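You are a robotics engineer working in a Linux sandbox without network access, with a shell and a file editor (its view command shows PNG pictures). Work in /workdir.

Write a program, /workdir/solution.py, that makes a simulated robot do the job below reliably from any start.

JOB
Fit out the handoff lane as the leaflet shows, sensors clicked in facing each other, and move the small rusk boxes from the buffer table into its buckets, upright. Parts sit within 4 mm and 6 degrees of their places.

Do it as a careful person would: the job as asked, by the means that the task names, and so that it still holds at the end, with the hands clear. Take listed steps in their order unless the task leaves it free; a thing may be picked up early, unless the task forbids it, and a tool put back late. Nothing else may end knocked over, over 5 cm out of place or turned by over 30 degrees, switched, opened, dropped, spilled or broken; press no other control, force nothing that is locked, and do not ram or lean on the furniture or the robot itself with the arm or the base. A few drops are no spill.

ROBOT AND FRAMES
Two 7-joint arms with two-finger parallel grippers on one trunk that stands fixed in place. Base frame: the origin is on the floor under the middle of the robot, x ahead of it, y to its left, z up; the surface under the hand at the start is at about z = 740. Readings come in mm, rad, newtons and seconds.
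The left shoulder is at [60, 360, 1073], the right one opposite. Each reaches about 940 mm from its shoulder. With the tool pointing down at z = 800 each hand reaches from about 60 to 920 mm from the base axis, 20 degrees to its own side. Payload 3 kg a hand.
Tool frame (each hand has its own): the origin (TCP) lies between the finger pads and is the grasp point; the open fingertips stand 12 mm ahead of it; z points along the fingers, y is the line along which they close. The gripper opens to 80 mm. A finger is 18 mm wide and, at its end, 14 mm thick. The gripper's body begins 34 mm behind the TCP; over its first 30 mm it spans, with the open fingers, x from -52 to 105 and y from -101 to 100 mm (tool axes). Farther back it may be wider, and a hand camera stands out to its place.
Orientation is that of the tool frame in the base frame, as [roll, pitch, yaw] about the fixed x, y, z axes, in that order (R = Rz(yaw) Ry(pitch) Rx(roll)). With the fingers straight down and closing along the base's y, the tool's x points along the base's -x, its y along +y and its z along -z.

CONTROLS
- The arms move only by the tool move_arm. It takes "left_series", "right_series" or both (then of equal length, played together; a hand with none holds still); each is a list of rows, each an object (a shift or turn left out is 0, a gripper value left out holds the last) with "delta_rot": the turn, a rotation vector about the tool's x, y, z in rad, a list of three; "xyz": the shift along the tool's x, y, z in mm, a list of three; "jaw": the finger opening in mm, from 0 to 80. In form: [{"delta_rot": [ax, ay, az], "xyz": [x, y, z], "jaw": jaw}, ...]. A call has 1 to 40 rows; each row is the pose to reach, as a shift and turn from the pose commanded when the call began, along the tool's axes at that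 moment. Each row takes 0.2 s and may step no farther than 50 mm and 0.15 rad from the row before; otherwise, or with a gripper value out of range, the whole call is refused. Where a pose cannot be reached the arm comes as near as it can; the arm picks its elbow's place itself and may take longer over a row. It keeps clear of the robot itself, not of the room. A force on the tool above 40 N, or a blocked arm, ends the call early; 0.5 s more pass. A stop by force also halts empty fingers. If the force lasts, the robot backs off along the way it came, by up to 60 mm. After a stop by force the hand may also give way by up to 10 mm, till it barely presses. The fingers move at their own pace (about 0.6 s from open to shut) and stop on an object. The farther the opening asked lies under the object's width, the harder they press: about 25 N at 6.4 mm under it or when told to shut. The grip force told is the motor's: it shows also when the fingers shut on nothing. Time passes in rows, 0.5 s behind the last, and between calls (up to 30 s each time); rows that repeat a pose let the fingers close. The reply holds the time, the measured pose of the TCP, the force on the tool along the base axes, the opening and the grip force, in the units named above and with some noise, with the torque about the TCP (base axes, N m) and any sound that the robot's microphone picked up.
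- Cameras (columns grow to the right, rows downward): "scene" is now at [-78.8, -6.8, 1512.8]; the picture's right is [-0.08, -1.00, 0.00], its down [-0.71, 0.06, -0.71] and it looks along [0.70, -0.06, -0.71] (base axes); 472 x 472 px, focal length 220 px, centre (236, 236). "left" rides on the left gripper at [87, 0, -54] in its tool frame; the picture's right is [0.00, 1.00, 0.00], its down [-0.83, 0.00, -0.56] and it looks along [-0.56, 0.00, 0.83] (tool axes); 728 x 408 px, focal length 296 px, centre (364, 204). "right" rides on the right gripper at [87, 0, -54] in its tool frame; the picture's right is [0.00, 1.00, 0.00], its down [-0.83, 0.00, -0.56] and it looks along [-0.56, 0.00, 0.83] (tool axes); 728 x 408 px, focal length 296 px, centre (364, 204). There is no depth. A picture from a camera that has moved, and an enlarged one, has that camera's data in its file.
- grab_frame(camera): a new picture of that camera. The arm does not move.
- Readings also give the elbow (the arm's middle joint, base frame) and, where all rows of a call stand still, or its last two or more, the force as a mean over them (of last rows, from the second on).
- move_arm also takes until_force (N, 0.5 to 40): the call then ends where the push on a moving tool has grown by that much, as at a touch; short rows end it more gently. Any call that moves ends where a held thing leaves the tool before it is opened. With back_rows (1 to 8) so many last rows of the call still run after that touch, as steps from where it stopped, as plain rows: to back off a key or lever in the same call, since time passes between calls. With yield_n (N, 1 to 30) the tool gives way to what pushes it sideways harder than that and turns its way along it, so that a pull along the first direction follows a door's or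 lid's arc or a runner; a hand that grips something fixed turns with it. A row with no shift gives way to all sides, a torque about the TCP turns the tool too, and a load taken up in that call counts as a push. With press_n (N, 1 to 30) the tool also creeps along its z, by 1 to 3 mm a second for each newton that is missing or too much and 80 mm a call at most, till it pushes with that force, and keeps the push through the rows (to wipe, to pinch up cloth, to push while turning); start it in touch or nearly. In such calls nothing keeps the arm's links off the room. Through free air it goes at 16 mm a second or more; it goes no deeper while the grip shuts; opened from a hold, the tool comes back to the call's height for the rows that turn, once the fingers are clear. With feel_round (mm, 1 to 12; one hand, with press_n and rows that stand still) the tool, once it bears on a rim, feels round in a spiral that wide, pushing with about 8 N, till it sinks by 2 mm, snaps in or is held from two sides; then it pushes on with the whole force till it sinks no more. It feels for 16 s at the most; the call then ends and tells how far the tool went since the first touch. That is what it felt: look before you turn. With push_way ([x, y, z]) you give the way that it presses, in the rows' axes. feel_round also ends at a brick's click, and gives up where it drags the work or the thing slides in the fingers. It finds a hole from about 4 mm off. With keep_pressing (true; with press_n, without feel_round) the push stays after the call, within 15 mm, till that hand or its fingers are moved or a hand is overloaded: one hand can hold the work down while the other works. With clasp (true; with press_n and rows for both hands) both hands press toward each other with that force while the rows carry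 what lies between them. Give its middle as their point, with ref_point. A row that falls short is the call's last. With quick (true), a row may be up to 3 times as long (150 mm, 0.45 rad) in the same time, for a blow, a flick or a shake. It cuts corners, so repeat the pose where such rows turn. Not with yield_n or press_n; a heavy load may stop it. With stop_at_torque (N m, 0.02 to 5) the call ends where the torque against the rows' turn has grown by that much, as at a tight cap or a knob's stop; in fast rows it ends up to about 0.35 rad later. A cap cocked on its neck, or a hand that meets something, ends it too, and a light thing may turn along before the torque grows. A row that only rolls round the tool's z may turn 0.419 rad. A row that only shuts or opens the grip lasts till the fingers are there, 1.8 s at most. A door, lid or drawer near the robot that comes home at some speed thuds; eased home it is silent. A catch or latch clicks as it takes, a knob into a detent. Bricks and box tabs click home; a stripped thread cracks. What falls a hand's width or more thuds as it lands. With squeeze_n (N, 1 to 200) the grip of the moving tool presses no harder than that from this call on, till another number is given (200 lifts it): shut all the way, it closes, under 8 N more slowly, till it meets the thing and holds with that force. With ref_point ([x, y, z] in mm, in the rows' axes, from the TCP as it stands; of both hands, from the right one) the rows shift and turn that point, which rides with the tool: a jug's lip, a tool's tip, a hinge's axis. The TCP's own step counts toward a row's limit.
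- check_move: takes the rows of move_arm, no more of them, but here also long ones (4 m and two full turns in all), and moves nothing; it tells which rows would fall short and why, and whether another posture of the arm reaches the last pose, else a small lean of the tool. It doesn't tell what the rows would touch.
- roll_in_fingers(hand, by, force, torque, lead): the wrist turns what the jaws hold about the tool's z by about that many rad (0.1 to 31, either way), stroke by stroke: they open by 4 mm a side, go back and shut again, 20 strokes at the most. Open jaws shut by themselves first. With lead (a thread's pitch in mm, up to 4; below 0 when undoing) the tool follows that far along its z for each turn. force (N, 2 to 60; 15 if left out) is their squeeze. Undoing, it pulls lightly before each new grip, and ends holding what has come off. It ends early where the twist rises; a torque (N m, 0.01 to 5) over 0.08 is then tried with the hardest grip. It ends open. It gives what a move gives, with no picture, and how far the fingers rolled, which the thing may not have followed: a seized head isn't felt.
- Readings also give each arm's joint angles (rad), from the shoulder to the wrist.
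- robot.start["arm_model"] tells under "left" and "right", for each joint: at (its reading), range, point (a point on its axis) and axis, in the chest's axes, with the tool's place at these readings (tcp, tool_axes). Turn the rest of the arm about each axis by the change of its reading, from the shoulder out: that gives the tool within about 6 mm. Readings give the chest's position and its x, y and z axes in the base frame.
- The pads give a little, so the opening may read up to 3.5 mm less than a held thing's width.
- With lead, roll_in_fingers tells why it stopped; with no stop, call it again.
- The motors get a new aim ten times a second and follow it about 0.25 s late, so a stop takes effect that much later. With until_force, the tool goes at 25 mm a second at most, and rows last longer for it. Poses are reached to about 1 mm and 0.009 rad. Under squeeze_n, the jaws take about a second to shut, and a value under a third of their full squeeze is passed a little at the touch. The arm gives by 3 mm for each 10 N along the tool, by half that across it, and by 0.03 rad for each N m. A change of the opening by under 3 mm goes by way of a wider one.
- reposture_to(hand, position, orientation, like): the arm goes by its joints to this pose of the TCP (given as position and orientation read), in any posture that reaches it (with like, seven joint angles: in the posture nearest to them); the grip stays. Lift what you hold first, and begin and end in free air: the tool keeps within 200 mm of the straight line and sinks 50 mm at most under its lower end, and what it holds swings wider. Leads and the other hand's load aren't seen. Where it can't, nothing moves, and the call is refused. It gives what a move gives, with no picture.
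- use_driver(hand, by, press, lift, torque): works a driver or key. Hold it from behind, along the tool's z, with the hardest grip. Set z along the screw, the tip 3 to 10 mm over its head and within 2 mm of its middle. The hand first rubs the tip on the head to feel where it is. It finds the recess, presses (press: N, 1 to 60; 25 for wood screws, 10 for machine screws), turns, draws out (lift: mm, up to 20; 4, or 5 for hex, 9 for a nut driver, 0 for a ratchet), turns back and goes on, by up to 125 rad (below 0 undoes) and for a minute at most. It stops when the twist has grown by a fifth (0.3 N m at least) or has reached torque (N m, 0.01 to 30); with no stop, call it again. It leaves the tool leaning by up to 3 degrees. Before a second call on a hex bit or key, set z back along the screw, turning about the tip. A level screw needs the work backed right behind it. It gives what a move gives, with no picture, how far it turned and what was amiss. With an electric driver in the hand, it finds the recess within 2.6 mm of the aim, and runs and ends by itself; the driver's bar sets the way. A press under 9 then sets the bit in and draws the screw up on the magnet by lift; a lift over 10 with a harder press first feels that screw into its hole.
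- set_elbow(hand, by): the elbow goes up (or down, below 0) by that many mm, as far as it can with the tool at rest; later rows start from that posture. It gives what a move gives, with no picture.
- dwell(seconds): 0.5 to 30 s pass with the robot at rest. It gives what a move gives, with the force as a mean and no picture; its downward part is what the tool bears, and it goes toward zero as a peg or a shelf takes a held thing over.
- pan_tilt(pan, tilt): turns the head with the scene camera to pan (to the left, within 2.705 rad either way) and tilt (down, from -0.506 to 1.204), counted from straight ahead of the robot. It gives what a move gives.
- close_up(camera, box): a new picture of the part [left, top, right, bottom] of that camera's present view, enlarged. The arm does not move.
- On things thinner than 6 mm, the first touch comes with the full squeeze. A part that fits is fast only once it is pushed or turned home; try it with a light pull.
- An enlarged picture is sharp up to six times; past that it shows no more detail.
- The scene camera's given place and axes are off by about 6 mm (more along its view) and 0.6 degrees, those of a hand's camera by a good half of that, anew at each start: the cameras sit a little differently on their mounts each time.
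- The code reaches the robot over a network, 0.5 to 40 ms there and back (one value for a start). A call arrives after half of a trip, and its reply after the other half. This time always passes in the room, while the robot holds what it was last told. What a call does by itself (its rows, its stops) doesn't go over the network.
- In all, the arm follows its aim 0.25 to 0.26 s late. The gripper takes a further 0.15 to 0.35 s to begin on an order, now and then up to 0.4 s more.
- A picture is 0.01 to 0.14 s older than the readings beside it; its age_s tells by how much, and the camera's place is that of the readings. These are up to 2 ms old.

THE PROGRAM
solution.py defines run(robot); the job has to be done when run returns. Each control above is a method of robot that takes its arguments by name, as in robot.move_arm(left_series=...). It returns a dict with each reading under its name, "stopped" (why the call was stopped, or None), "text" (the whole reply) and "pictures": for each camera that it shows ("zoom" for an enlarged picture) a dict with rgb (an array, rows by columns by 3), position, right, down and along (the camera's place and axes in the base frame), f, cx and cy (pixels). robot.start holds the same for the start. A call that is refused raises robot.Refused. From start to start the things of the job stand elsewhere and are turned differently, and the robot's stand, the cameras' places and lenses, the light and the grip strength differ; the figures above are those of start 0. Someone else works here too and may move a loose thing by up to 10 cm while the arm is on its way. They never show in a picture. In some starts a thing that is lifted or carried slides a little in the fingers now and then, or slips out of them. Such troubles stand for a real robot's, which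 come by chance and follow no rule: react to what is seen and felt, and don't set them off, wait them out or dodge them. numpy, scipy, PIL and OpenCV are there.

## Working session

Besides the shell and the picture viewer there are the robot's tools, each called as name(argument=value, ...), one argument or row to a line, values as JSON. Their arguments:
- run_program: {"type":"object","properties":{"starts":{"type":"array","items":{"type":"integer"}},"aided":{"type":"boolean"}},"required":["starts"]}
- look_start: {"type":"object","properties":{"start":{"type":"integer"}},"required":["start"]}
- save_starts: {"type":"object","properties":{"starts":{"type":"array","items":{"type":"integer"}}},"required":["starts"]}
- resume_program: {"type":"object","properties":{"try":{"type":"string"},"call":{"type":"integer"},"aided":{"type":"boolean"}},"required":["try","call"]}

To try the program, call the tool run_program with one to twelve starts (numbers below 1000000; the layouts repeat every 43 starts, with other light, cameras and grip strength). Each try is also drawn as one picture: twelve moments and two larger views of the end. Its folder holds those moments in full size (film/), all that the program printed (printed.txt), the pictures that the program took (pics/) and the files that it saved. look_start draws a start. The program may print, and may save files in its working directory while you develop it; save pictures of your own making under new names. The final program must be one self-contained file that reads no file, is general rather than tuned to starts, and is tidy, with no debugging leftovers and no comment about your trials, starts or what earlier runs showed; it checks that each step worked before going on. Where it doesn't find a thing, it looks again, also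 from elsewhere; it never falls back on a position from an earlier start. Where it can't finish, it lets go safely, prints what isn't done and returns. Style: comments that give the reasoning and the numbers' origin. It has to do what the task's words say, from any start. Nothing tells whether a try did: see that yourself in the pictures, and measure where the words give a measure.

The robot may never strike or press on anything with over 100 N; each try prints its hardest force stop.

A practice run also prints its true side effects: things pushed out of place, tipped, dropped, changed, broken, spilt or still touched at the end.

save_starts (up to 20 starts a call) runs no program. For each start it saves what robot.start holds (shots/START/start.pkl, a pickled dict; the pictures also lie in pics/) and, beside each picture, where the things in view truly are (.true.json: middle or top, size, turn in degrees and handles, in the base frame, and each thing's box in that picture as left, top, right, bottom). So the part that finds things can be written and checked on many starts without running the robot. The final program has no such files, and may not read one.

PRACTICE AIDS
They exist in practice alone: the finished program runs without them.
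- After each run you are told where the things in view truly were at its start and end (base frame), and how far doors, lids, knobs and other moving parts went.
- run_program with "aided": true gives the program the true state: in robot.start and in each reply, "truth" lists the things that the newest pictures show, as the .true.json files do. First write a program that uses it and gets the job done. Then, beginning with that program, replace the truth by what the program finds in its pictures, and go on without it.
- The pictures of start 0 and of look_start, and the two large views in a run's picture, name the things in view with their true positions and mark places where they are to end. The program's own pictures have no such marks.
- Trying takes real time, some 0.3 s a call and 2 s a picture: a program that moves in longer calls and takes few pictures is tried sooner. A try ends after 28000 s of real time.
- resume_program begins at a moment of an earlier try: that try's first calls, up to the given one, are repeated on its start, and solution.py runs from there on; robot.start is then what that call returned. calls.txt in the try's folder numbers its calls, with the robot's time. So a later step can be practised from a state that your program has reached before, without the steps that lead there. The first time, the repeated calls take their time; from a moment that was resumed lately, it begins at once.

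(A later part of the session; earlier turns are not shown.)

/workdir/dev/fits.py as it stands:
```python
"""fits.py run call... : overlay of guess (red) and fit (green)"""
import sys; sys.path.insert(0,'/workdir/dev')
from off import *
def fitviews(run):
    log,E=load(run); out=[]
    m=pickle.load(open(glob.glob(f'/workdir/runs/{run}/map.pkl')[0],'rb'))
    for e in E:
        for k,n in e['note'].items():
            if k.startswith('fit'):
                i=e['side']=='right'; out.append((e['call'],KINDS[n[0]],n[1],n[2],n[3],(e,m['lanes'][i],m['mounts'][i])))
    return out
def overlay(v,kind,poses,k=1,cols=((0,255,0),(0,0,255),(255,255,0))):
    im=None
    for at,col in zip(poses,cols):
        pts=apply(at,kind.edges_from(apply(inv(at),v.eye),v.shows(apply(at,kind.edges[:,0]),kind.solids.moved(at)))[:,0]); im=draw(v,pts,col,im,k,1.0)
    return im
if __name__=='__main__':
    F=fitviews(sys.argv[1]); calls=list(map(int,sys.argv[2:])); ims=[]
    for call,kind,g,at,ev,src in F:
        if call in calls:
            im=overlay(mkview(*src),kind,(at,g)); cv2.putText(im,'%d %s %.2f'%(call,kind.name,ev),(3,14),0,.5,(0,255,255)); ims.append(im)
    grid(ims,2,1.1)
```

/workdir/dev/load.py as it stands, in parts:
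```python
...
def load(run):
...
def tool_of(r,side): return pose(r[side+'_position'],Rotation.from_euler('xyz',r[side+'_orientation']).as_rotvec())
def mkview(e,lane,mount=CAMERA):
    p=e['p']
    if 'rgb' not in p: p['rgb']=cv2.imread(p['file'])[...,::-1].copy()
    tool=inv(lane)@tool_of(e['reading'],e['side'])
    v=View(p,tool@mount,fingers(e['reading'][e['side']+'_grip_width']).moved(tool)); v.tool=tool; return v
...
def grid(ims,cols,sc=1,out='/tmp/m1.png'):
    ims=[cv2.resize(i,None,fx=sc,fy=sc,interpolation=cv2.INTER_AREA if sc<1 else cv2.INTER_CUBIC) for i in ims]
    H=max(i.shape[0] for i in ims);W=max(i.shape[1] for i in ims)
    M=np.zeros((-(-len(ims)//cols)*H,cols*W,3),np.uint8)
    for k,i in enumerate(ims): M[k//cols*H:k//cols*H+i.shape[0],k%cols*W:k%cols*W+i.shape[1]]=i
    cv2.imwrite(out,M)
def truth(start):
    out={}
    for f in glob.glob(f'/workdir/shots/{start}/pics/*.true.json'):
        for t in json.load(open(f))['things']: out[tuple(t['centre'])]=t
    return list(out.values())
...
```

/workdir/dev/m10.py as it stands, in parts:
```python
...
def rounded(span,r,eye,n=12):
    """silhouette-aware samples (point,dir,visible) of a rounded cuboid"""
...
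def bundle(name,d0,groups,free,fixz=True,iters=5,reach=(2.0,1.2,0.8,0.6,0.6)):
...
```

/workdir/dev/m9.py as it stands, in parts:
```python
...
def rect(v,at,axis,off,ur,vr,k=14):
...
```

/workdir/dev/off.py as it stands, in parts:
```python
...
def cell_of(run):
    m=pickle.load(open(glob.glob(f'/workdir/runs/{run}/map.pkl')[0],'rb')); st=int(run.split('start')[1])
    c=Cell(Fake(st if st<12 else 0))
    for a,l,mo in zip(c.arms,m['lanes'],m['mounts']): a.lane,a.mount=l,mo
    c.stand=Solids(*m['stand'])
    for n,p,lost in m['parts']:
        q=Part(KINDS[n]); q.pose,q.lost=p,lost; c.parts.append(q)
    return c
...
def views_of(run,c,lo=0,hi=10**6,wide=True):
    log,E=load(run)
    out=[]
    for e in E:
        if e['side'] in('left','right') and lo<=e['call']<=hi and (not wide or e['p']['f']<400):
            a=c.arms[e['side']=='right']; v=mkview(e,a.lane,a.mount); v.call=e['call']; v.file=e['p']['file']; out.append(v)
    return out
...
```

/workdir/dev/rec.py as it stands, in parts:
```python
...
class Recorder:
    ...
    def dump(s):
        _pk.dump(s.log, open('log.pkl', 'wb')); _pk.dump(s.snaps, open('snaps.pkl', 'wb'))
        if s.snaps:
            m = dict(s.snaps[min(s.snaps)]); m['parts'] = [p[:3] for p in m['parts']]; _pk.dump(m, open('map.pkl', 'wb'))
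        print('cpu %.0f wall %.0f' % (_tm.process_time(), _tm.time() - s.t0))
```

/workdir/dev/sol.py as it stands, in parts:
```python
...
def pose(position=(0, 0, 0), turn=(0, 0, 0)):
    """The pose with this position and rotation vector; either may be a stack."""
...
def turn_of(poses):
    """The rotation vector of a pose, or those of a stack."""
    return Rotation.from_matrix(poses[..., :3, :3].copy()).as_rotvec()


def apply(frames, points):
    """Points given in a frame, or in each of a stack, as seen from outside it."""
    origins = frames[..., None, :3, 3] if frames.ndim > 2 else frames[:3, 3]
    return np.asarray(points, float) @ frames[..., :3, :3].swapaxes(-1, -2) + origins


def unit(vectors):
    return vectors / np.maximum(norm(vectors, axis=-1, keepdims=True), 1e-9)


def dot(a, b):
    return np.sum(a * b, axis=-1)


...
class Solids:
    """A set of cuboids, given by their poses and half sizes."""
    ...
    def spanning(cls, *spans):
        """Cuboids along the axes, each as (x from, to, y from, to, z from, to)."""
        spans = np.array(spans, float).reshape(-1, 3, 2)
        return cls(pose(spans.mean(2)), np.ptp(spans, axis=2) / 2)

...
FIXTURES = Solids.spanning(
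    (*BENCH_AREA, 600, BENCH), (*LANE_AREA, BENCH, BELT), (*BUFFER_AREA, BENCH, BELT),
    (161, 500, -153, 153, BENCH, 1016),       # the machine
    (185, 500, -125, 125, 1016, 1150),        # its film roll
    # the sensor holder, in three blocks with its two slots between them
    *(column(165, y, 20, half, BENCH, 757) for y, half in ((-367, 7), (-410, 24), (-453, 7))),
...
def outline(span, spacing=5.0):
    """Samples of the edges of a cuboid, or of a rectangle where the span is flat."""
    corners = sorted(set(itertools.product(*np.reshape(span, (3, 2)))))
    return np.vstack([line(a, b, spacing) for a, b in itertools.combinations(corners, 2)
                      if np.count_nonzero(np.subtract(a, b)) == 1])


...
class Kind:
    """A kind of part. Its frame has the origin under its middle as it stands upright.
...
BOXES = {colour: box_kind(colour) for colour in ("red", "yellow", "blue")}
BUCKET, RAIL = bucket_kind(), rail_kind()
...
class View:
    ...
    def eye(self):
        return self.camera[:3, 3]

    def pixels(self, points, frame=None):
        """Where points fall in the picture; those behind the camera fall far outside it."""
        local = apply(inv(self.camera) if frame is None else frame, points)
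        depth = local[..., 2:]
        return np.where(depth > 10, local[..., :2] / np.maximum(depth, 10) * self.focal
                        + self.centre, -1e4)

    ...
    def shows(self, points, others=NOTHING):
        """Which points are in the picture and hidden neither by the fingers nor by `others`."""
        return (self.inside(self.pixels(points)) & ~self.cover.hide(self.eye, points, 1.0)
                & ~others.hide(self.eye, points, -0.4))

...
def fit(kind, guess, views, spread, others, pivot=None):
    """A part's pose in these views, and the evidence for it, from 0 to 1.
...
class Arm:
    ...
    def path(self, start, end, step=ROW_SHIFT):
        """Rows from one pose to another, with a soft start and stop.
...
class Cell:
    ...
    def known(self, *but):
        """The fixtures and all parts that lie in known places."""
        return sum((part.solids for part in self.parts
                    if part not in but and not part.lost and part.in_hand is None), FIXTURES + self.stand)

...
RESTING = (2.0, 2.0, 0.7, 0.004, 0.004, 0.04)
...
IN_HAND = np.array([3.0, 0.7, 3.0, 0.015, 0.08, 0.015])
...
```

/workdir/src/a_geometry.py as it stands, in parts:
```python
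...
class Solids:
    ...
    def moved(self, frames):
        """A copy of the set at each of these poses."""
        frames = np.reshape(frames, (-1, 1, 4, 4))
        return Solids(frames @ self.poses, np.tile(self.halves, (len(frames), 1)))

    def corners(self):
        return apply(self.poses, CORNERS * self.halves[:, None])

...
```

resume_program(
  try="013_start0",
  call=190,
)

```text
start 0: the program ran to its end; ended at 644 s after 200 calls; force stops 0; side effects: wh box6 is still touched; picture: runs/015_start0/film.png
truly, at the start (base frame, mm): lane bucket middle [649.0, -264.0, 756.0], turned 75.0 degrees; lane bucket middle [464.0, -180.0, 756.0], turned 56.0 degrees; lane bucket middle [563.0, -510.0, 756.0], turned -156.0 degrees; lane bucket middle [840.0, -252.0, 756.0], turned 95.0 degrees; guide rail middle [622.0, -387.0, 750.0], turned -93.0 degrees; guide rail middle [645.0, -430.0, 750.0], turned -89.0 degrees; small rusk box middle [782.0, 330.0, 817.0], turned -91.0 degrees; small rusk box middle [532.0, 396.0, 817.0], turned 149.0 degrees; small rusk box middle [609.0, 384.0, 817.0], turned -96.0 degrees; small rusk box middle [631.0, 233.0, 817.0], turned 43.0 degrees; small rusk box middle [776.0, 397.0, 817.0], turned -91.0 degrees; small rusk box middle [707.0, 245.0, 817.0], turned -92.0 degrees; small rusk box middle [628.0, 309.0, 817.0], turned -93.0 degrees; small rusk box middle [706.0, 322.0, 817.0], turned 42.0 degrees; small rusk box middle [538.0, 295.0, 817.0], turned -67.0 degrees; small rusk box middle [706.0, 392.0, 817.0], turned -87.0 degrees
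truly, at the end (base frame, mm): lane bucket middle [548.0, 0.0, 796.0], turned 90.0 degrees; lane bucket middle [626.0, 0.0, 796.0], turned 90.0 degrees; lane bucket middle [781.0, 1.0, 796.0], turned 90.0 degrees; lane bucket middle [704.0, 0.0, 796.0], turned 90.0 degrees; guide rail middle [665.0, 87.0, 824.0], turned -90.0 degrees; guide rail middle [665.0, -87.0, 824.0], turned -90.0 degrees; small rusk box middle [782.0, 330.0, 817.0], turned -91.0 degrees; small rusk box middle [532.0, 396.0, 817.0], turned 149.0 degrees; small rusk box middle [781.0, 42.0, 828.0], turned -90.0 degrees; small rusk box middle [631.0, 233.0, 817.0], turned 43.0 degrees; small rusk box middle [776.0, 397.0, 817.0], turned -91.0 degrees; small rusk box middle [707.0, 245.0, 817.0], turned -92.0 degrees; small rusk box middle [704.0, 3.0, 905.0], turned -90.0 degrees; small rusk box middle [703.0, 41.0, 828.0], turned 90.0 degrees; small rusk box middle [781.0, 0.0, 828.0], turned 90.0 degrees; small rusk box middle [706.0, 392.0, 817.0], turned -87.0 degrees
.20 -1.90] F [ 0.90 -0.20  0.40] jaw 56.8  
     [365] fit      red box ev 0.86 [-0.16 -0.43 -0.34] [-1.58 -4.39  2.50]
[365] == middle box of row 2 left red box from [-37.00 308.00 779.00] to [  39.00    0.00  790.00] cost 3.1 w 48 lean 0 [  0.00   0.00  72.00]
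     [367] fit      yellow box ev 0.78 [ 0.26  0.12 -0.20] [ 0.11  0.37 -4.94]
     [367] fit      blue box ev 0.76 [ 0.73 -0.37 -0.19] [-0.41 -0.02  6.38]
     [367] fit      red box ev 0.65 [ 0.05 -0.36 -0.19] [-0.24  0.11 -0.60]
     [367] fit      red box ev 0.83 [ 0.15 -0.46 -0.58] [-0.64  0.07 -3.13]
     [369] {'until_force': 5.0} err [ 0.10  0.20  0.43] F [ 0.00 -0.30  0.30] jaw 72.2  
     [370] {} err [ 0.10  0.80  0.20] F [ 0.90  0.00 -0.50] jaw 46.8  
     [371] {'until_force': 15.0} err [-0.30  0.20 -0.90] F [ 0.70  0.00 -0.50] jaw 46.8  z 798.0
     [374] fit hand red box ev 0.74 [-1.36  0.54  0.10] [-2.84  5.40  2.91]
     [375] trim 0 [ 0.49  0.01  0.62] [-0.60  0.45 -2.68]
     [376] {'until_force': 5.0} err [ 0.30 -0.50 75.82] F [ 0.10  0.10  0.90] jaw 46.8 ['stopped in row 6 (left hand): touch'] z 864.8
     [377] {'until_force': 20.0} err [-0.20 -0.00 -0.80] F [ 0.80  0.40 -0.50] jaw 46.8  z 867.8
     [380] fit hand red box ev 0.73 [ 0.55  0.07 -0.00] [  0.75 -13.13  -0.80]
     [381] trim 0 [-0.10  0.24  0.42] [ 3.26  1.22 -1.79]
     [382] {'until_force': 5.0} err [ 0.20 -0.20 75.52] F [-0.00  0.20  0.20] jaw 46.8 ['stopped in row 6 (left hand): touch'] z 864.5
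     [383] {'until_force': 20.0} err [-0.30  0.20 -0.30] F [-0.10  0.20 -1.00] jaw 46.8  z 868.1
     [386] fit hand red box ev 0.75 [-0.44  0.02 -0.02] [ 0.38 12.55 -0.56]
     [388] trim 1 [-0.00  0.22 -0.15] [-3.19  1.56 -0.31]
     [389] {'until_force': 5.0} err [-0.10 -0.30 75.75] F [-0.00  0.20  0.70] jaw 46.8 ['stopped in row 6 (left hand): touch'] z 864.7
     [390] {'until_force': 20.0} err [ 0.10  1.00 -1.20] F [ 0.30  0.10  0.20] jaw 46.8  z 866.6
the red box does not go in
Traceback (most recent call last):
  File "solution.py", line 1529, in run
    work(cell, places)
    ~~~~^^^^^^^^^^^^^^
  File "solution.py", line 1436, in work
    fill(cell, place)
    ~~~~^^^^^^^^^^^^^
  File "solution.py", line 1410, in fill
    set_down(cell, move.arm, move.goal, place if direct else None)
    ~~~~~~~~^^^^^^^^^^^^^^^^^^^^^^^^^^^^^^^^^^^^^^^^^^^^^^^^^^^^^^
  File "solution.py", line 1393, in set_down
    raise Trouble("the %s does not go in" % kind.name)
<run_path>.Trouble: the red box does not go in
cpu 22 wall 519
```

```bash
cd /workdir && cut -c1-330 runs/015_start0/printed.txt | head -130
```

```text
[190] == left rail right rail from [ -2.00  88.00 832.00] to [   0.00   87.00  814.00] cost 2.3 w 16 lean 0 [-20.00   0.00  20.00]
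     [192] fit      rail ev 0.74 [ 0.04 -0.15 -0.29] [ 0.00  0.85 -2.28]
     [192] fit      yellow box ev 0.74 [ 0.93  0.80  0.10] [  0.08  -0.71 -17.58]
     [194] {'until_force': 5.0} err [-0.40  0.40  0.96] F [ 0.40 -0.00 -0.60] jaw 40.2  
     [195] {} err [ 0.10  0.10 -0.10] F [ 0.80 -0.00  0.10] jaw 15.3  
     [196] {'until_force': 15.0} err [-0.40 -0.30  0.20] F [-0.90  0.50 -1.00] jaw 15.3  z 851.9
     [198] fit hand rail ev 0.69 [ 1.58  0.45 -1.33] [-0.30 29.01  0.21]
     [199] trim 0 [ 0.55  0.35  0.84] [-3.87 -1.15  4.68]
     [200] {'until_force': 10.0} err [-0.50  0.00 18.74] F [-2.70  0.10  2.60] jaw 15.3 ['stopped in row 6 (right hand): touch'] z 831.6
     [201] {'press_n': 10, 'feel_round': 3} err [ -0.40  -0.40 -16.40] F [-0.90  0.70  1.00] jaw 15.4 ['the right tool went since the first touch: [-0.3, -0.4, -16.4]', 'stopped in row 6 (right hand): it sank and bears again, or is held from two sides; the commanded pose is now the measured one'] z 815.8
     [203] {'until_force': 15.0} err [ 0.00  0.00 -0.10] F [ 0.30  0.20  0.70] jaw 35.6  
     [206] fit      rail ev 0.77 [ 1.03 -0.16  0.01] [ 0.29  2.04  0.99]
[206] == right rail right rail from [ -20.00 -430.00  740.00] to [  0.00 -87.00 814.00] cost 3.4 w 16 lean 0 [-20.00   0.00  20.00]
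     [208] fit      rail ev 0.77 [ 0.34  0.43 -0.32] [-0.02  0.69 -0.05]
     [210] {'until_force': 5.0} err [ 0.10 -0.80 -0.07] F [ 0.40 -0.10  0.40] jaw 31.3  
     [211] {} err [-0.00 -0.10  0.00] F [ 0.00  0.00 -0.80] jaw 15.8  
     [212] {'until_force': 15.0} err [-0.20  1.20 -0.20] F [-0.50  0.20 -0.90] jaw 15.8  z 759.7
     [215] fit hand rail ev 0.70 [-0.01 -0.31 -0.11] [ 0.17  7.47  1.48]
     [216] trim 0 [-0.36 -0.34 -0.60] [-1.29 -1.35  3.05]
     [217] {'until_force': 10.0} err [ 0.20  0.70  0.90] F [ 0.40 -0.20  2.40] jaw 15.8  z 813.8
     [219] {'until_force': 15.0} err [-0.10 -0.10  0.20] F [ 0.30  0.30  0.40] jaw 39.6  
     [222] fit      rail ev 0.72 [-1.20  0.18 -0.05] [-0.24 -4.36  5.57]
[222] == eye left eye from [ -63.00 -148.00  740.00] to [-117.00  122.00  807.00] cost 4.0 w 30 lean 8 [ 10.00   0.00  51.00]
     [225] fit      eye ev 0.85 [ 0.81 -1.28 -0.32] [-0.53 -0.37 -5.41]
     [227] {'until_force': 5.0} err [ 0.30 -0.40  0.08] F [-0.40 -0.50  0.40] jaw 41.6  
     [228] {} err [ 0.30  0.30 -0.50] F [-0.00  0.10  0.40] jaw 29.6  
     [229] {'until_force': 15.0} err [-0.30  0.10  0.60] F [-1.30  0.60 -1.00] jaw 29.6  z 760.2
     [233] fit hand eye ev 0.82 [ 0.07  0.73 -0.50] [-0.31 -3.34  1.93]
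     [235] trim 1 [-0.44 -0.27  0.80] [ 3.58 -2.60  4.98]
     [236] {'until_force': 10.0} err [ 0.40 -0.20  1.10] F [ 0.70  0.90  2.30] jaw 29.6 ['heard: snap'] z 807.1
     [237] {'press_n': 15} err [ 0.10  0.00  0.00] F [-4.10  2.00 13.40] jaw 29.6  z 807.1
     [238] {'until_force': 5.0} err [-0.10  0.10 -8.00] F [ 0.60 -0.50 -2.10] jaw 29.6  z 807.1
     [240] {'until_force': 15.0} err [-0.30  1.00 -0.40] F [ 0.60 -1.00 -0.40] jaw 53.6  
     [243] fit      eye ev 0.87 [ 0.12 -0.81 -0.48] [ 3.32  1.00  3.79]
[243] == reflector right reflector from [  74.00 -186.00  740.00] to [-117.00 -122.00  807.00] cost 2.7 w 15 lean 0 [  1.00   4.00  49.00]
     [246] fit      reflector ev 0.74 [ 0.40  0.47  0.10] [-0.07  0.04  2.12]
     [248] {'until_force': 5.0} err [-0.30  0.50 -0.01] F [ 0.70 -0.10  0.70] jaw 31.2  
     [249] {} err [ 0.50  0.10 -0.20] F [ 0.40 -1.20  0.40] jaw 15.1  
     [250] {'until_force': 15.0} err [-0.40 -0.30  0.20] F [-0.80 -0.20 -0.30] jaw 15.1  z 760.1
     [253] fit hand reflector ev 0.80 [ 1.15  0.12 -0.09] [ -4.23 -32.20   4.87]
     [254] trim 0 [-0.07  0.02  0.13] [-1.69 -0.21 -2.56]
     [255] {'until_force': 10.0} err [-0.30  0.20  1.63] F [-1.60  0.10  1.60] jaw 15.1 ['heard: snap'] z 807.7
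     [256] {'press_n': 15} err [ 0.00  0.10  0.00] F [-5.00 -1.90 15.30] jaw 15.1  z 807.6
     [257] {'until_force': 5.0} err [-0.00 -0.10 -8.00] F [ 0.00  0.20 -2.30] jaw 15.1 ['stopped in row 16 (right hand): touch'] z 807.6
     [259] {'until_force': 15.0} err [-0.20 -1.30 -0.30] F [ 0.20  0.10  0.00] jaw 36.7  
     [262] fit      reflector ev 0.68 [-0.10  0.10  0.41] [-2.52  0.81  3.97]
[262] == right box of row 1 left yellow box from [ 111.00  228.00  780.00] to [117.00 -42.00 790.00] cost 1.6 w 40 lean 15 [  5.00   0.00  69.00]
     [265] fit      yellow box ev 0.81 [ 0.86 -0.01 -0.04] [-0.35 -0.21 10.18]
     [265] fit      blue box ev 0.78 [ 0.89  0.52  0.03] [ 0.58  0.41  8.89]
     [267] {'until_force': 5.0} err [-0.30 -0.60 -0.19] F [-0.60  0.10  1.50] jaw 63.5  
     [268] {} err [ 0.00 -0.20  0.30] F [ 0.30 -0.20  0.20] jaw 39.2  
     [269] {'until_force': 15.0} err [-0.00  0.10 -0.30] F [ 0.60  0.20 -1.70] jaw 39.2  z 799.4
     [273] fit hand yellow box ev 0.81 [-1.38 -0.55  0.15] [-0.09  1.29 -4.84]
     [274] trim 0 [ 0.04  0.59  0.27] [ 4.96 -2.51  1.70]
     [275] {'until_force': 5.0} err [ 0.60  0.10  1.97] F [ 2.60  0.90  3.50] jaw 39.2  z 791.0
     [277] {'until_force': 15.0} err [-0.30 -0.90 -2.00] F [-0.40  0.70  0.10] jaw 63.0  
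     [280] fit      yellow box ev 0.87 [-0.00  0.72  0.80] [-2.23  5.07  1.94]
[280] == left box of row 1 left yellow box from [-57.00 384.00 780.00] to [ 117.00   42.00  790.00] cost 2.6 w 40 lean 0 [ 18.00   0.00  69.00]
     [282] fit      yellow box ev 0.81 [-0.54 -1.22  0.22] [ 0.07 -0.71  1.95]
     [282] fit      red box ev 0.85 [ 0.55 -0.14 -0.36] [ -0.23  -0.21 -15.44]
     [282] fit      red box ev 0.69 [ 0.29 -0.34  0.06] [-0.11 -0.17  7.63]
     [282] fit      yellow box ev 0.76 [ 0.51 -0.23 -0.08] [-0.07 -0.51 -0.18]
     [282] fit      yellow box ev 0.86 [ 0.33 -0.07  0.08] [-0.02 -0.51 -0.65]
     [282] fit      blue box ev 0.83 [ 0.42 -0.85 -0.36] [-0.78 -0.43 -1.12]
     [282] fit      red box ev 0.67 [ 0.90 -0.73 -0.15] [-0.55 -0.47 -5.64]
     [284] {'until_force': 5.0} err [-0.40  0.10  0.15] F [ 0.30  0.30  0.80] jaw 59.9  
     [285] {} err [-0.40  0.10  0.10] F [ 0.20 -0.30  0.40] jaw 38.8  
     [286] {'until_force': 15.0} err [-0.20 -0.20  0.00] F [-0.10 -0.00 -0.70] jaw 38.8  z 799.7
     [290] fit hand yellow box ev 0.76 [-1.92  0.71  0.59] [-4.66 16.23 -4.61]
     [292] trim 1 [ 0.09  0.55 -0.46] [ 4.21  5.06  4.15]
     [293] {'until_force': 5.0} err [ 0.40  0.20  1.14] F [-1.00  0.30  2.60] jaw 38.8  z 790.1
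     [295] {'until_force': 15.0} err [-0.50 -0.00 -0.30] F [ 0.40  0.40 -0.80] jaw 57.2  
     [298] fit      yellow box ev 0.84 [ 0.10  0.18  0.58] [-2.45 -7.40 -5.25]
[298] == middle box of row 1 left blue box from [-127.00  293.00  779.00] to [ 117.00    0.00  790.00] cost 6.7 w 40 lean 7 [ 14.00   0.00  75.00]
     [300] fit      yellow box ev 0.76 [-0.51  0.04 -0.27] [-0.21 -0.39  9.17]
     [300] fit      blue box ev 0.66 [-0.61 -0.48 -0.17] [-0.33 -0.59 11.59]
     [300] fit      red box ev 0.87 [-1.40  0.90 -0.40] [-0.10  0.22  4.25]
     [300] fit      blue box ev 0.82 [-1.42  0.55 -0.37] [-0.36 -0.32 -5.99]
     [302] {'until_force': 5.0} err [ 0.10  0.30  0.01] F [ 0.20  0.10 -0.10] jaw 54.1  
     [303] {} err [ 0.00 -0.10  0.10] F [ 0.50 -0.30  0.90] jaw 38.9  
     [304] {'until_force': 15.0} err [-0.10  0.60 -0.10] F [-0.20  0.50 -0.80] jaw 38.9  z 798.9
     [307] fit hand blue box ev 0.74 [-1.58  0.05  0.92] [ 1.26 29.24 -1.65]
     [309] trim 1 [-0.53 -0.11  1.48] [-3.33 -0.15 -0.07]
     [310] {'until_force': 5.0} err [  0.10   0.60  10.58] F [ 0.10 -0.90 -0.30] jaw 38.5 ['stopped in row 21 (left hand): touch'] z 814.6
     [311] {'until_force': 20.0} err [-0.40 -0.00 -0.60] F [ 0.60 -0.20 -0.20] jaw 38.5  z 868.9
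     [314] fit hand blue box ev 0.76 [-0.44  0.02  2.77] [-0.94 72.90 -0.80]
     [316] trim 1 [ 0.02 -0.45  0.42] [ 0.56  3.74  2.49]
     [317] {'until_force': 5.0} err [ 1.00 -0.10  0.32] F [ 1.20 -0.90 -0.40] jaw 38.5  z 802.4
     [319] {'until_force': 15.0} err [-0.10  0.30 -1.00] F [-0.70 -0.70 -0.20] jaw 44.6  
     [322] fit      blue box ev 0.87 [-0.69 -0.29  0.64] [-2.21 -5.60  1.29]
[322] == right box of row 2 right blue box from [-127.00  220.00  780.00] to [ 39.00 -42.00 790.00] cost 0.4 w 40 lean 0 [  0.00   0.00  65.00]
     [325] fit      yellow box ev 0.64 [ 1.22  1.15  0.26] [ 0.41 -0.05 -1.92]
     [325] fit      blue box ev 0.78 [ 1.85  1.16 -0.33] [  0.02  -0.72 -11.34]
     [325] fit      red box ev 0.57 [ 0.33  1.44  0.18] [-0.07 -0.05 14.39]
     [327] {'until_force': 5.0} err [-0.80  0.60  1.45] F [-0.80  0.80  0.50] jaw 64.0  
     [328] {} err [ 0.30 -0.30 -0.50] F [-1.20  0.70  0.60] jaw 39.0  
     [329] {'until_force': 15.0} err [-0.40  0.00  0.60] F [ 0.40 -0.70 -1.10] jaw 39.0  z 799.9
     [333] fit hand blue box ev 0.81 [-1.56 -0.04  0.01] [-4.82  0.93 -0.59]
     [335] trim 1 [ 0.02 -0.43 -0.76] [ 4.81  0.61 -1.39]
     [336] {'until_force': 5.0} err [ 0.10  0.10  4.54] F [ 1.40  1.00 -0.40] jaw 39.0 ['stopped in row 11 (right hand): touch'] z 793.6
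     [337] {'until_force': 20.0} err [ 0.30  0.20  1.12] F [ 0.00  0.10 -0.20] jaw 39.0  z 816.3
     [340] fit hand blue box ev 0.81 [-0.02 -0.00  0.03] [-1.45 -2.92 -1.84]
     [341] trim 0 [ 0.50 -0.15 -0.29] [ 3.07 -0.32  1.46]
     [342] {'until_force': 5.0} err [ 0.40  0.30  1.11] F [ 0.50 -0.10  2.50] jaw 39.0  z 790.1
     [344] {'until_force': 15.0} err [ 0.20  0.20 -0.30] F [-0.60  0.90  0.10] jaw 60.6  
     [347] fit      blue box ev 0.86 [-0.16  0.24 -0.16] [ 1.01 -6.32 -2.75]
[347] == left box of row 2 left red box from [  41.00  322.00  780.00] to [  39.00   42.00  790.00] cost 0.6 w 40 lean 0 [  0.00   0.00  65.00]
     [350] fit      yellow box ev 0.69 [-1.31 -0.82  0.05] [-0.06 -0.13  0.11]
     [350] fit      blue box ev 0.65 [ 0.55 -0.99 -0.20] [ -0.23   0.21 -10.44]
     [350] fit      red box ev 0.71 [ 0.14 -0.59  0.01] [ 0.23  0.13 -4.17]
     [350] fit      red box ev 0.79 [ 0.06 -0.00 -0.20] [-0.33 -0.01 -3.11]
     [350] fit      blue box ev 0.81 [ 0.82 -0.10 -0.21] [-0.12  0.14 -9.66]
     [350] fit      yellow box ev 0.92 [ 0.22  0.26 -0.05] [ 0.10 -0.40 -8.53]
     [350] fit      red box ev 0.86 [-0.95 -1.13 -0.25] [-0.36  0.51 -0.75]
     [352] {'until_force': 5.0} err [ 0.80  0.20 -0.14] F [ 1.40  0.00  0.40] jaw 53.4  
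     [353] {} err [ 0.00  0.00  0.00] F [ 0.40 -0.30  0.70] jaw 38.9  
     [354] {'until_force': 15.0} err [-0.00  0.20  0.20] F [-1.10  0.20 -0.90] jaw 38.9  z 799.6
     [358] fit hand red box ev 0.79 [-2.03  0.61  0.22] [-0.28  2.17  3.98]
     [359] trim 0 [-0.42  0.41  0.48] [-0.24 -2.10  3.96]
     [360] {'until_force': 5.0} err [ 1.20 -0.40  1.38] F [ 2.30 -1.40  3.40] jaw 38.9  z 790.4
     [362] {'until_force': 15.0} err [-0.20  0.20 -1.90] F [ 0.90 -0.20  0.40] jaw 56.8  
     [365] fit      red box ev 0.86 [-0.16 -0.43 -0.34] [-1.58 -4.39  2.50]
[365] == middle box of row 2 left red box from [-37.00 308.00 779.00] to [  39.00    0.00  790.00] cost 3.1 w 48 lean 0 [  0.00   0.00  72.00]
     [367] fit      yellow box ev 0.78 [ 0.26  0.12 -0.20] [ 0.11  0.37 -4.94]
     [367] fit      blue box ev 0.76 [ 0.73 -0.37 -0.19] [-0.41 -0.02  6.38]
     [367] fit      red box ev 0.65 [ 0.05 -0.36 -0.19] [-0.24  0.11 -0.60]
     [367] fit      red box ev 0.83 [ 0.15 -0.46 -0.58] [-0.64  0.07 -3.13]
     [369] {'until_force': 5.0} err [ 0.10  0.20  0.43] F [ 0.00 -0.30  0.30] jaw 72.2  
     [370] {} err [ 0.10  0.80  0.20] F [ 0.90  0.00 -0.50] jaw 46.8  
     [371] {'until_force': 15.0} err [-0.30  0.20 -0.90] F [ 0.70  0.00 -0.50] jaw 46.8  z 798.0
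```

```bash
cd /workdir && python dev/fits.py 015_start0 374 380 307 314 253 358; python - <<'EOF'
import json,glob
t=json.load(open(glob.glob('/workdir/shots/0/pics/*scene*.true.json')[0]))
print([x for x in t['things'] if 'box' in x['name']][:1], [x for x in t['things'] if 'bucket' in x['name']][:1])
EOF
```

```text
[{'name': 'small rusk box', 'centre': [782.0, 330.0, 817.0], 'size': [40.0, 48.0, 75.0], 'yaw': -91.0, 'tilt': 0, 'foot_top_z': [780.0, 855.0], 'box': [145, 209, 159, 226]}] [{'name': 'lane bucket', 'centre': [649.0, -264.0, 756.0], 'size': [130.0, 57.0, 33.0], 'yaw': 75.0, 'tilt': 0, 'foot_top_z': [740.0, 773.0], 'box': [262, 231, 290, 248]}]
```

View /tmp/m1.png

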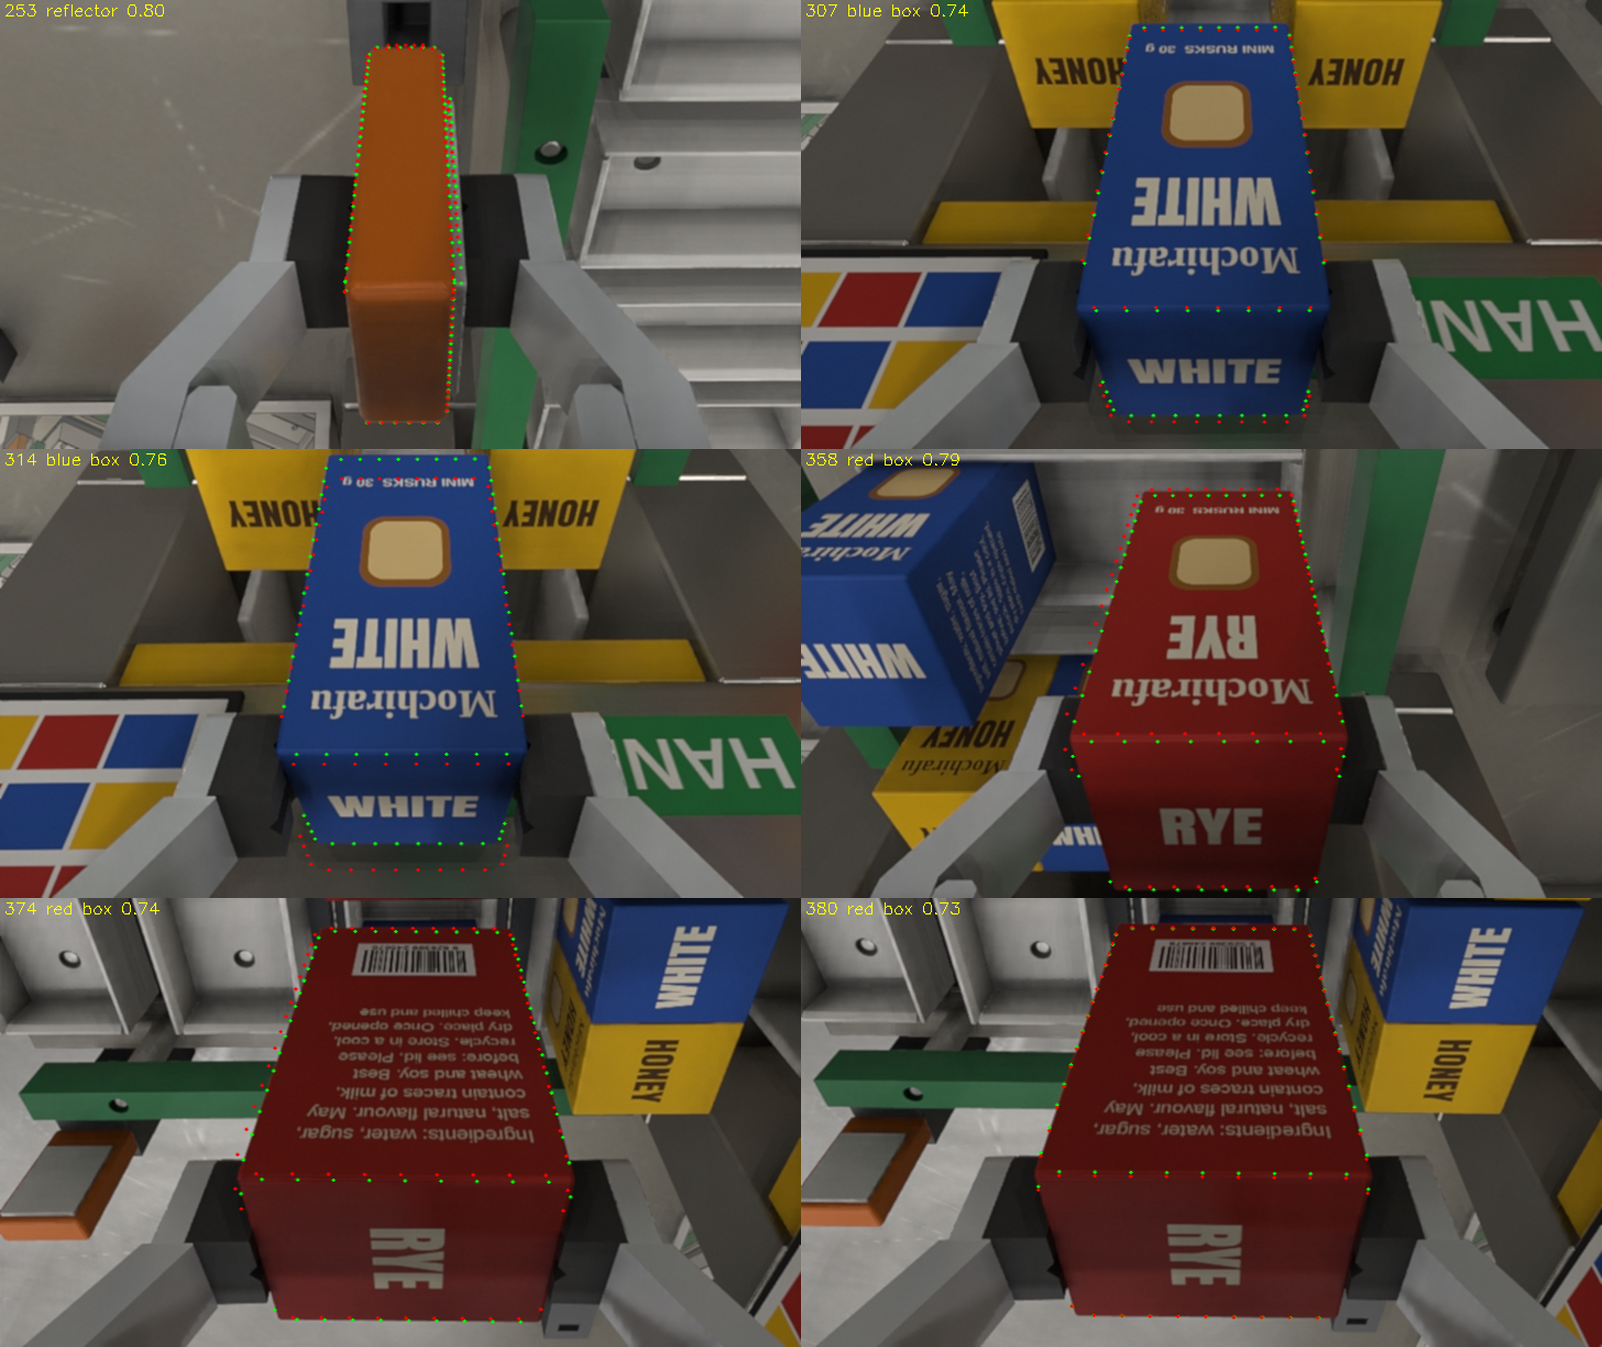

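```bash
cd /workdir && cat > dev/m12.py <<'EOF'
import sys; sys.path.insert(0,'/workdir/dev')
from fits import *
import sol
run='015_start0'; F=fitviews(run); c=cell_of(run); log,E=load(run)
T=[t for t in truth(0) if 'box' in t['name']]
def truepose(at,arm):
    b=arm.lane@at; t=min(T,key=lambda t:norm(np.array(t['centre'][:2])-b[:2,3]))
    yaw=np.radians(t['yaw']+90); yaw=yaw+np.pi*np.round((turn_of(b)[2]-yaw)/np.pi)
    return inv(arm.lane)@pose((*t['centre'][:2],780),Z*yaw)
def mk(colour,hx,hy,top,r,shade):
    k=Kind.__new__(Kind); core=(-hx,hx,-hy,hy,75-top,top); o=BOXES[colour]; k.__dict__.update(o.__dict__)
    k.solids=Solids.spanning(core); k.edges=outline(core,4); k.radii=np.full(len(k.edges),r)
    if shade:
        def ef(eye,among,self=k):
            points, along, radii = self.edges[among, 0], self.edges[among, 1], self.radii[among, None]
            outward = np.sign(points - self.middle) * (1 - abs(along)); across = unit(np.cross(along, points - eye)); side = dot(across, outward)[:, None]
            points = points + radii * (np.where(abs(side)>=1,np.sign(side) * across,outward*.707) - outward)
            return np.stack([points, along], axis=1)
        k.edges_from=ef
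    return k
pairs=[(265,268,273),(282,285,290),(300,303,307),(325,328,333),(350,353,358),(367,370,374)]
for par in [(24,20,75,0,1),(24,20,75,1.2,1),(24,20,75,1.2,0),(24,20,75,2,1),(23.8,19.8,74.8,1.2,1),(23.8,19.8,74.8,1.2,0),(23.7,19.7,74.7,1.2,1)]:
    R=[];S=[]
    for a,g,h in pairs:
        call,kind,guess,at,ev,src=[f for f in F if f[0]==h][0]; v=mkview(*src); arm=c.arms[src[0]['side']=='right']
        k=mk(kind.name.split()[0],*par); ih=inv(v.tool)@guess
        tg=inv(arm.lane)@tool_of(log[g][2],arm.side); tp=truepose(tg@ih,arm)
        v0=mkview(*[f for f in F if f[0]==a][0][5]); s,ev0=fit(k,tg@ih,[v0],RESTING,FIXTURES)
        at,ev=fit(k,guess,[v],IN_HAND,FIXTURES,v.tool); m=inv(v.tool)@at
        P=[(0,0,0),(0,0,75)]
        R.append(np.r_[(apply(m,P)-apply(inv(tg)@tp,P))[:,[0,2]].ravel(),ev]); S.append(np.r_[(apply(inv(tg)@s,P)-apply(inv(tg)@tp,P))[0],ev0])
    print(par,'\n hand foot x',np.array(R)[:,0],'top x',np.array(R)[:,2],'mean',np.mean(R,0),'\n stand x',np.array(S)[:,0],np.mean(S,0))
EOF
python dev/m12.py
```

```text
(24, 20, 75, 0, 1) 
 hand foot x [-67.06  -1.02  -0.9   10.37  -2.82  -2.1 ] top x [-67.1   -2.27  -3.17  10.42  -2.08  -2.26] mean [-10.59   4.17 -11.08   4.23   0.77] 
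 stand x [-65.81  -0.43  -1.86  11.43  -0.76  -1.47] [-9.82 -8.15  4.02  0.81]
(24, 20, 75, 1.2, 1) 
 hand foot x [-66.08  -0.58   0.03  11.39  -1.54  -1.08] top x [-66.31  -1.05  -2.32  11.44  -1.66  -1.33] mean [ -9.64   3.47 -10.21   3.54   0.79] 
 stand x [-65.36  -0.41  -1.52  12.16  -0.44  -0.75] [-9.39 -8.13  3.43  0.79]
(24, 20, 75, 1.2, 0) 
 hand foot x [-66.34  -0.84  -0.17  11.2   -1.72   0.01] top x [-65.93  -0.69  -2.11  11.74  -1.34  -1.62] mean [-9.64  3.53 -9.99  3.56  0.8 ] 
 stand x [-65.97  -0.43  -1.68  12.09  -0.55  -0.88] [-9.57 -8.16  3.36  0.84]
(24, 20, 75, 2, 1) 
 hand foot x [-65.41   0.47   0.7   12.07  -0.87  -0.34] top x [-65.78  -1.17  -1.68  12.11  -1.01  -0.77] mean [-8.9   2.89 -9.72  2.97  0.79] 
 stand x [-66.13   0.21  -1.17  12.64  -0.04  -0.28] [-9.13 -8.04  3.37  0.71]
(23.8, 19.8, 74.8, 1.2, 1) 
 hand foot x [-65.14   0.55   1.01  12.27  -0.69  -0.19] top x [-65.44  -0.91  -1.39  12.26  -0.86  -0.7 ] mean [-8.7   2.75 -9.51  2.83  0.8 ] 
 stand x [-65.09   0.25  -1.07  12.73   0.02  -0.21] [-8.89 -7.99  3.41  0.68]
(23.8, 19.8, 74.8, 1.2, 0) 
 hand foot x [-65.42  -0.02   0.87  12.1   -0.86   0.78] top x [-65.14  -0.25  -1.27  12.5   -0.59  -0.92] mean [-8.76  2.85 -9.28  2.89  0.82] 
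 stand x [-66.29  -0.07  -1.38  12.86   0.14  -0.01] [-9.12 -8.13  3.48  0.64]
(23.7, 19.7, 74.7, 1.2, 1) 
 hand foot x [-64.42   0.7    1.6   12.72  -0.26   0.55] top x [-64.85  -0.44  -0.9   12.68  -0.46  -0.23] mean [-8.18  2.42 -9.03  2.5   0.81] 
 stand x [-66.43   0.39  -1.    12.79   0.18   0.05] [-9.   -7.94  3.47  0.59]
```

```bash
cd /workdir && cat > dev/m13.py <<'EOF'
import sys; sys.path.insert(0,'/workdir/dev')
from fits import *
import m10
def model(name,d,eye):
    hx,hy,z0,z1,r=d; return m10.rounded((-hx,hx,-hy,hy,z0,z1),r,eye,8)
m10.model=model
run='015_start0'; F=fitviews(run); c=cell_of(run); log,E=load(run)
pairs=[(265,268,273),(282,285,290),(300,303,307),(325,328,333),(350,353,358),(367,370,374)]
# in-hand views with the standing views before the grasp: one rigid pose, given in the tool frame
groups=[]; S=views_of('013_start0',cell_of('013_start0'),55,75)
for a,g,h in pairs:
    call,kind,guess,at,ev,src=[f for f in F if f[0]==h][0]; v=mkview(*src); arm=c.arms[src[0]['side']=='right']
    ih=inv(v.tool)@guess; tg=inv(arm.lane)@tool_of(log[g][2],arm.side); st=tg@ih
    st[2,3]=780; st[:3,:3]=pose(turn=Z*turn_of(st)[2])[:3,:3]
    V=[mkview(*f[5]) for f in F if f[0]<=a and f[1] is kind and norm(f[3][:3,3]-st[:3,3])<6]
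    p=min(c.parts,key=lambda p:norm(p.pose[:3,3]-st[:3,3]))
    V+=[w for w in S if w.shows(apply(st,(0,0,75))[None])[0] and w.eye[1]>100]
    groups.append((st,V,c.known(p)))
print([len(g[1]) for g in groups])
d,X6=m10.bundle('box',[24,20,0,75,1.2],groups,[0,1,3,4],iters=3,reach=(1.2,.8,.6))
for (a,g,h),G,x in zip(pairs,groups,X6):
    call,kind,guess,at,ev,src=[f for f in F if f[0]==h][0]; arm=c.arms[src[0]['side']=='right']; tg=inv(arm.lane)@tool_of(log[g][2],arm.side)
    print(h,(arm.lane@G[0]@pose(x[:3],x[3:]))[:3,3], (inv(tg)@G[0]@pose(x[:3],x[3:]))[:3,3], (inv(mkview(*src).tool)@at)[:3,3])
pickle.dump([G[0]@pose(x[:3],x[3:]) for G,x in zip(groups,X6)],open('/tmp/stand.pkl','wb'))
EOF
time python dev/m13.py
python - <<'EOF'
import cv2,glob,numpy as np,sys
sys.path.insert(0,'/workdir/dev')
from fits import *
F=fitviews('015_start0'); ims=[]
for h in (273,333,374):
    call,kind,guess,at,ev,src=[f for f in F if f[0]==h][0]; v=mkview(*src); im=v.rgb[...,::-1].astype(np.uint8)
    C=kind.core.moved(at).corners()[0]; u=v.pixels(C); dist=norm(C-v.eye,axis=1)
    for i in np.argsort(C[:,2]+0.01*dist)[:1].tolist()+np.argsort(-C[:,2]-0.1*dist)[:1].tolist():
        x,y=u[i].round().astype(int); b=cv2.copyMakeBorder(im,40,40,40,40,0)[y:y+80,x:x+80]; b=cv2.resize(b,None,fx=6,fy=6,interpolation=cv2.INTER_CUBIC)
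        cv2.putText(b,'%.1f px/mm'%(6*v.focal/dist[i]),(3,14),0,.5,(0,255,255)); ims.append(b)
grid(ims,3,1)
EOF
```

```text
[2, 4, 4, 3, 5, 7]
0 [23.88 19.9   0.   75.75  1.42] rms 0.91 1133
1 [23.94 19.94  0.   75.84  1.59] rms 0.72 1133
2 [23.93 19.93  0.   75.85  1.55] rms 0.74 1133
273 [776.03 228.12 779.89] [13.03  0.76 67.75] [11.04  0.22 68.37]
290 [608.86 384.17 779.87] [-18.23  -0.81  68.93] [-19.34   0.23  70.15]
307 [537.44 294.56 779.85] [-2.93 -0.04 75.12] [-3.17  0.05 77.2 ]
333 [538.66 221.54 779.81] [ 1.29  0.11 65.28] [-1.44  0.27 65.96]
358 [706.16 321.98 779.62] [ 0.89 -0.68 64.48] [-1.55 -0.04 65.08]
374 [628.14 308.93 779.84] [ 0.82 -0.52 71.56] [-1.19  0.51 72.74]
real	1m3.579s
user	1m5.501s
sys	0m0.580s
```

View /tmp/m1.png

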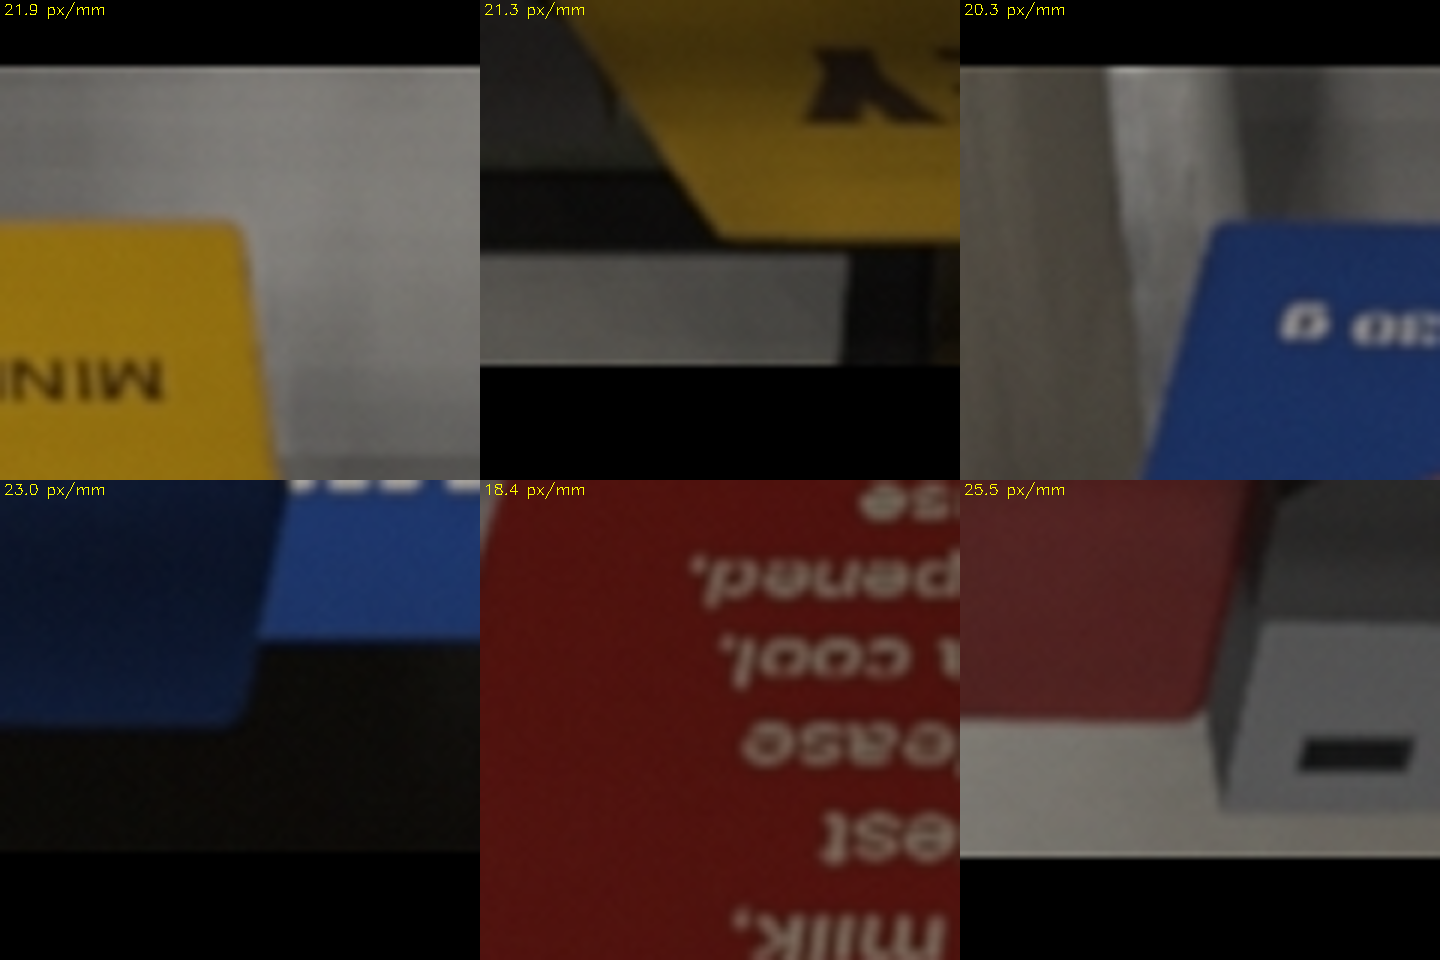

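```bash
cd /workdir && cat > dev/m14.py <<'EOF'
import sys; sys.path.insert(0,'/workdir/dev')
from fits import *
from m9 import rect
F=[f for f in fitviews('013_start0') if f[1] is BUCKET]
ims=[]
for f in F:
    v=mkview(*f[5]); e=apply(inv(f[3]),v.eye); print(f[0],e,v.focal)
for call,ur,vr in ((142,(-35,5),(35,70)),(142,(-35,5),(-70,-35)),(149,(-35,35),(35,70))):
    f=[f for f in F if f[0]==call][0]; v=mkview(*f[5]); ims.append(rect(v,f[3],2,33,ur,vr,k=14))
f=[f for f in F if f[0]==142][0]; ims.append(overlay(mkview(*f[5]),BUCKET,(f[3],),k=1.35))
grid(ims,2,.9)
EOF
python dev/m14.py
```

```text
69 [-100.08  -64.32  118.86] 295.6
77 [-100.11  -61.41   65.21] 523.6
84 [-96.41 -63.   226.8 ] 295.6
89 [-184.13   31.54  142.14] 295.6
89 [-30.32 -88.08 141.28] 295.6
99 [-28.08 -87.45  87.44] 355.7
107 [-28.31 -87.75 142.61] 295.6
110 [ 27.07 -73.42 146.04] 295.6
118 [ 25.7  -71.15  90.8 ] 336.8
123 [ 25.91 -71.15  90.66] 337.8
131 [ 26.76 -71.85 145.64] 295.6
134 [ 30.56  64.33 161.85] 295.6
142 [ 28.49  65.06 106.14] 355.7
149 [ 28.16  65.23 161.13] 295.6
```

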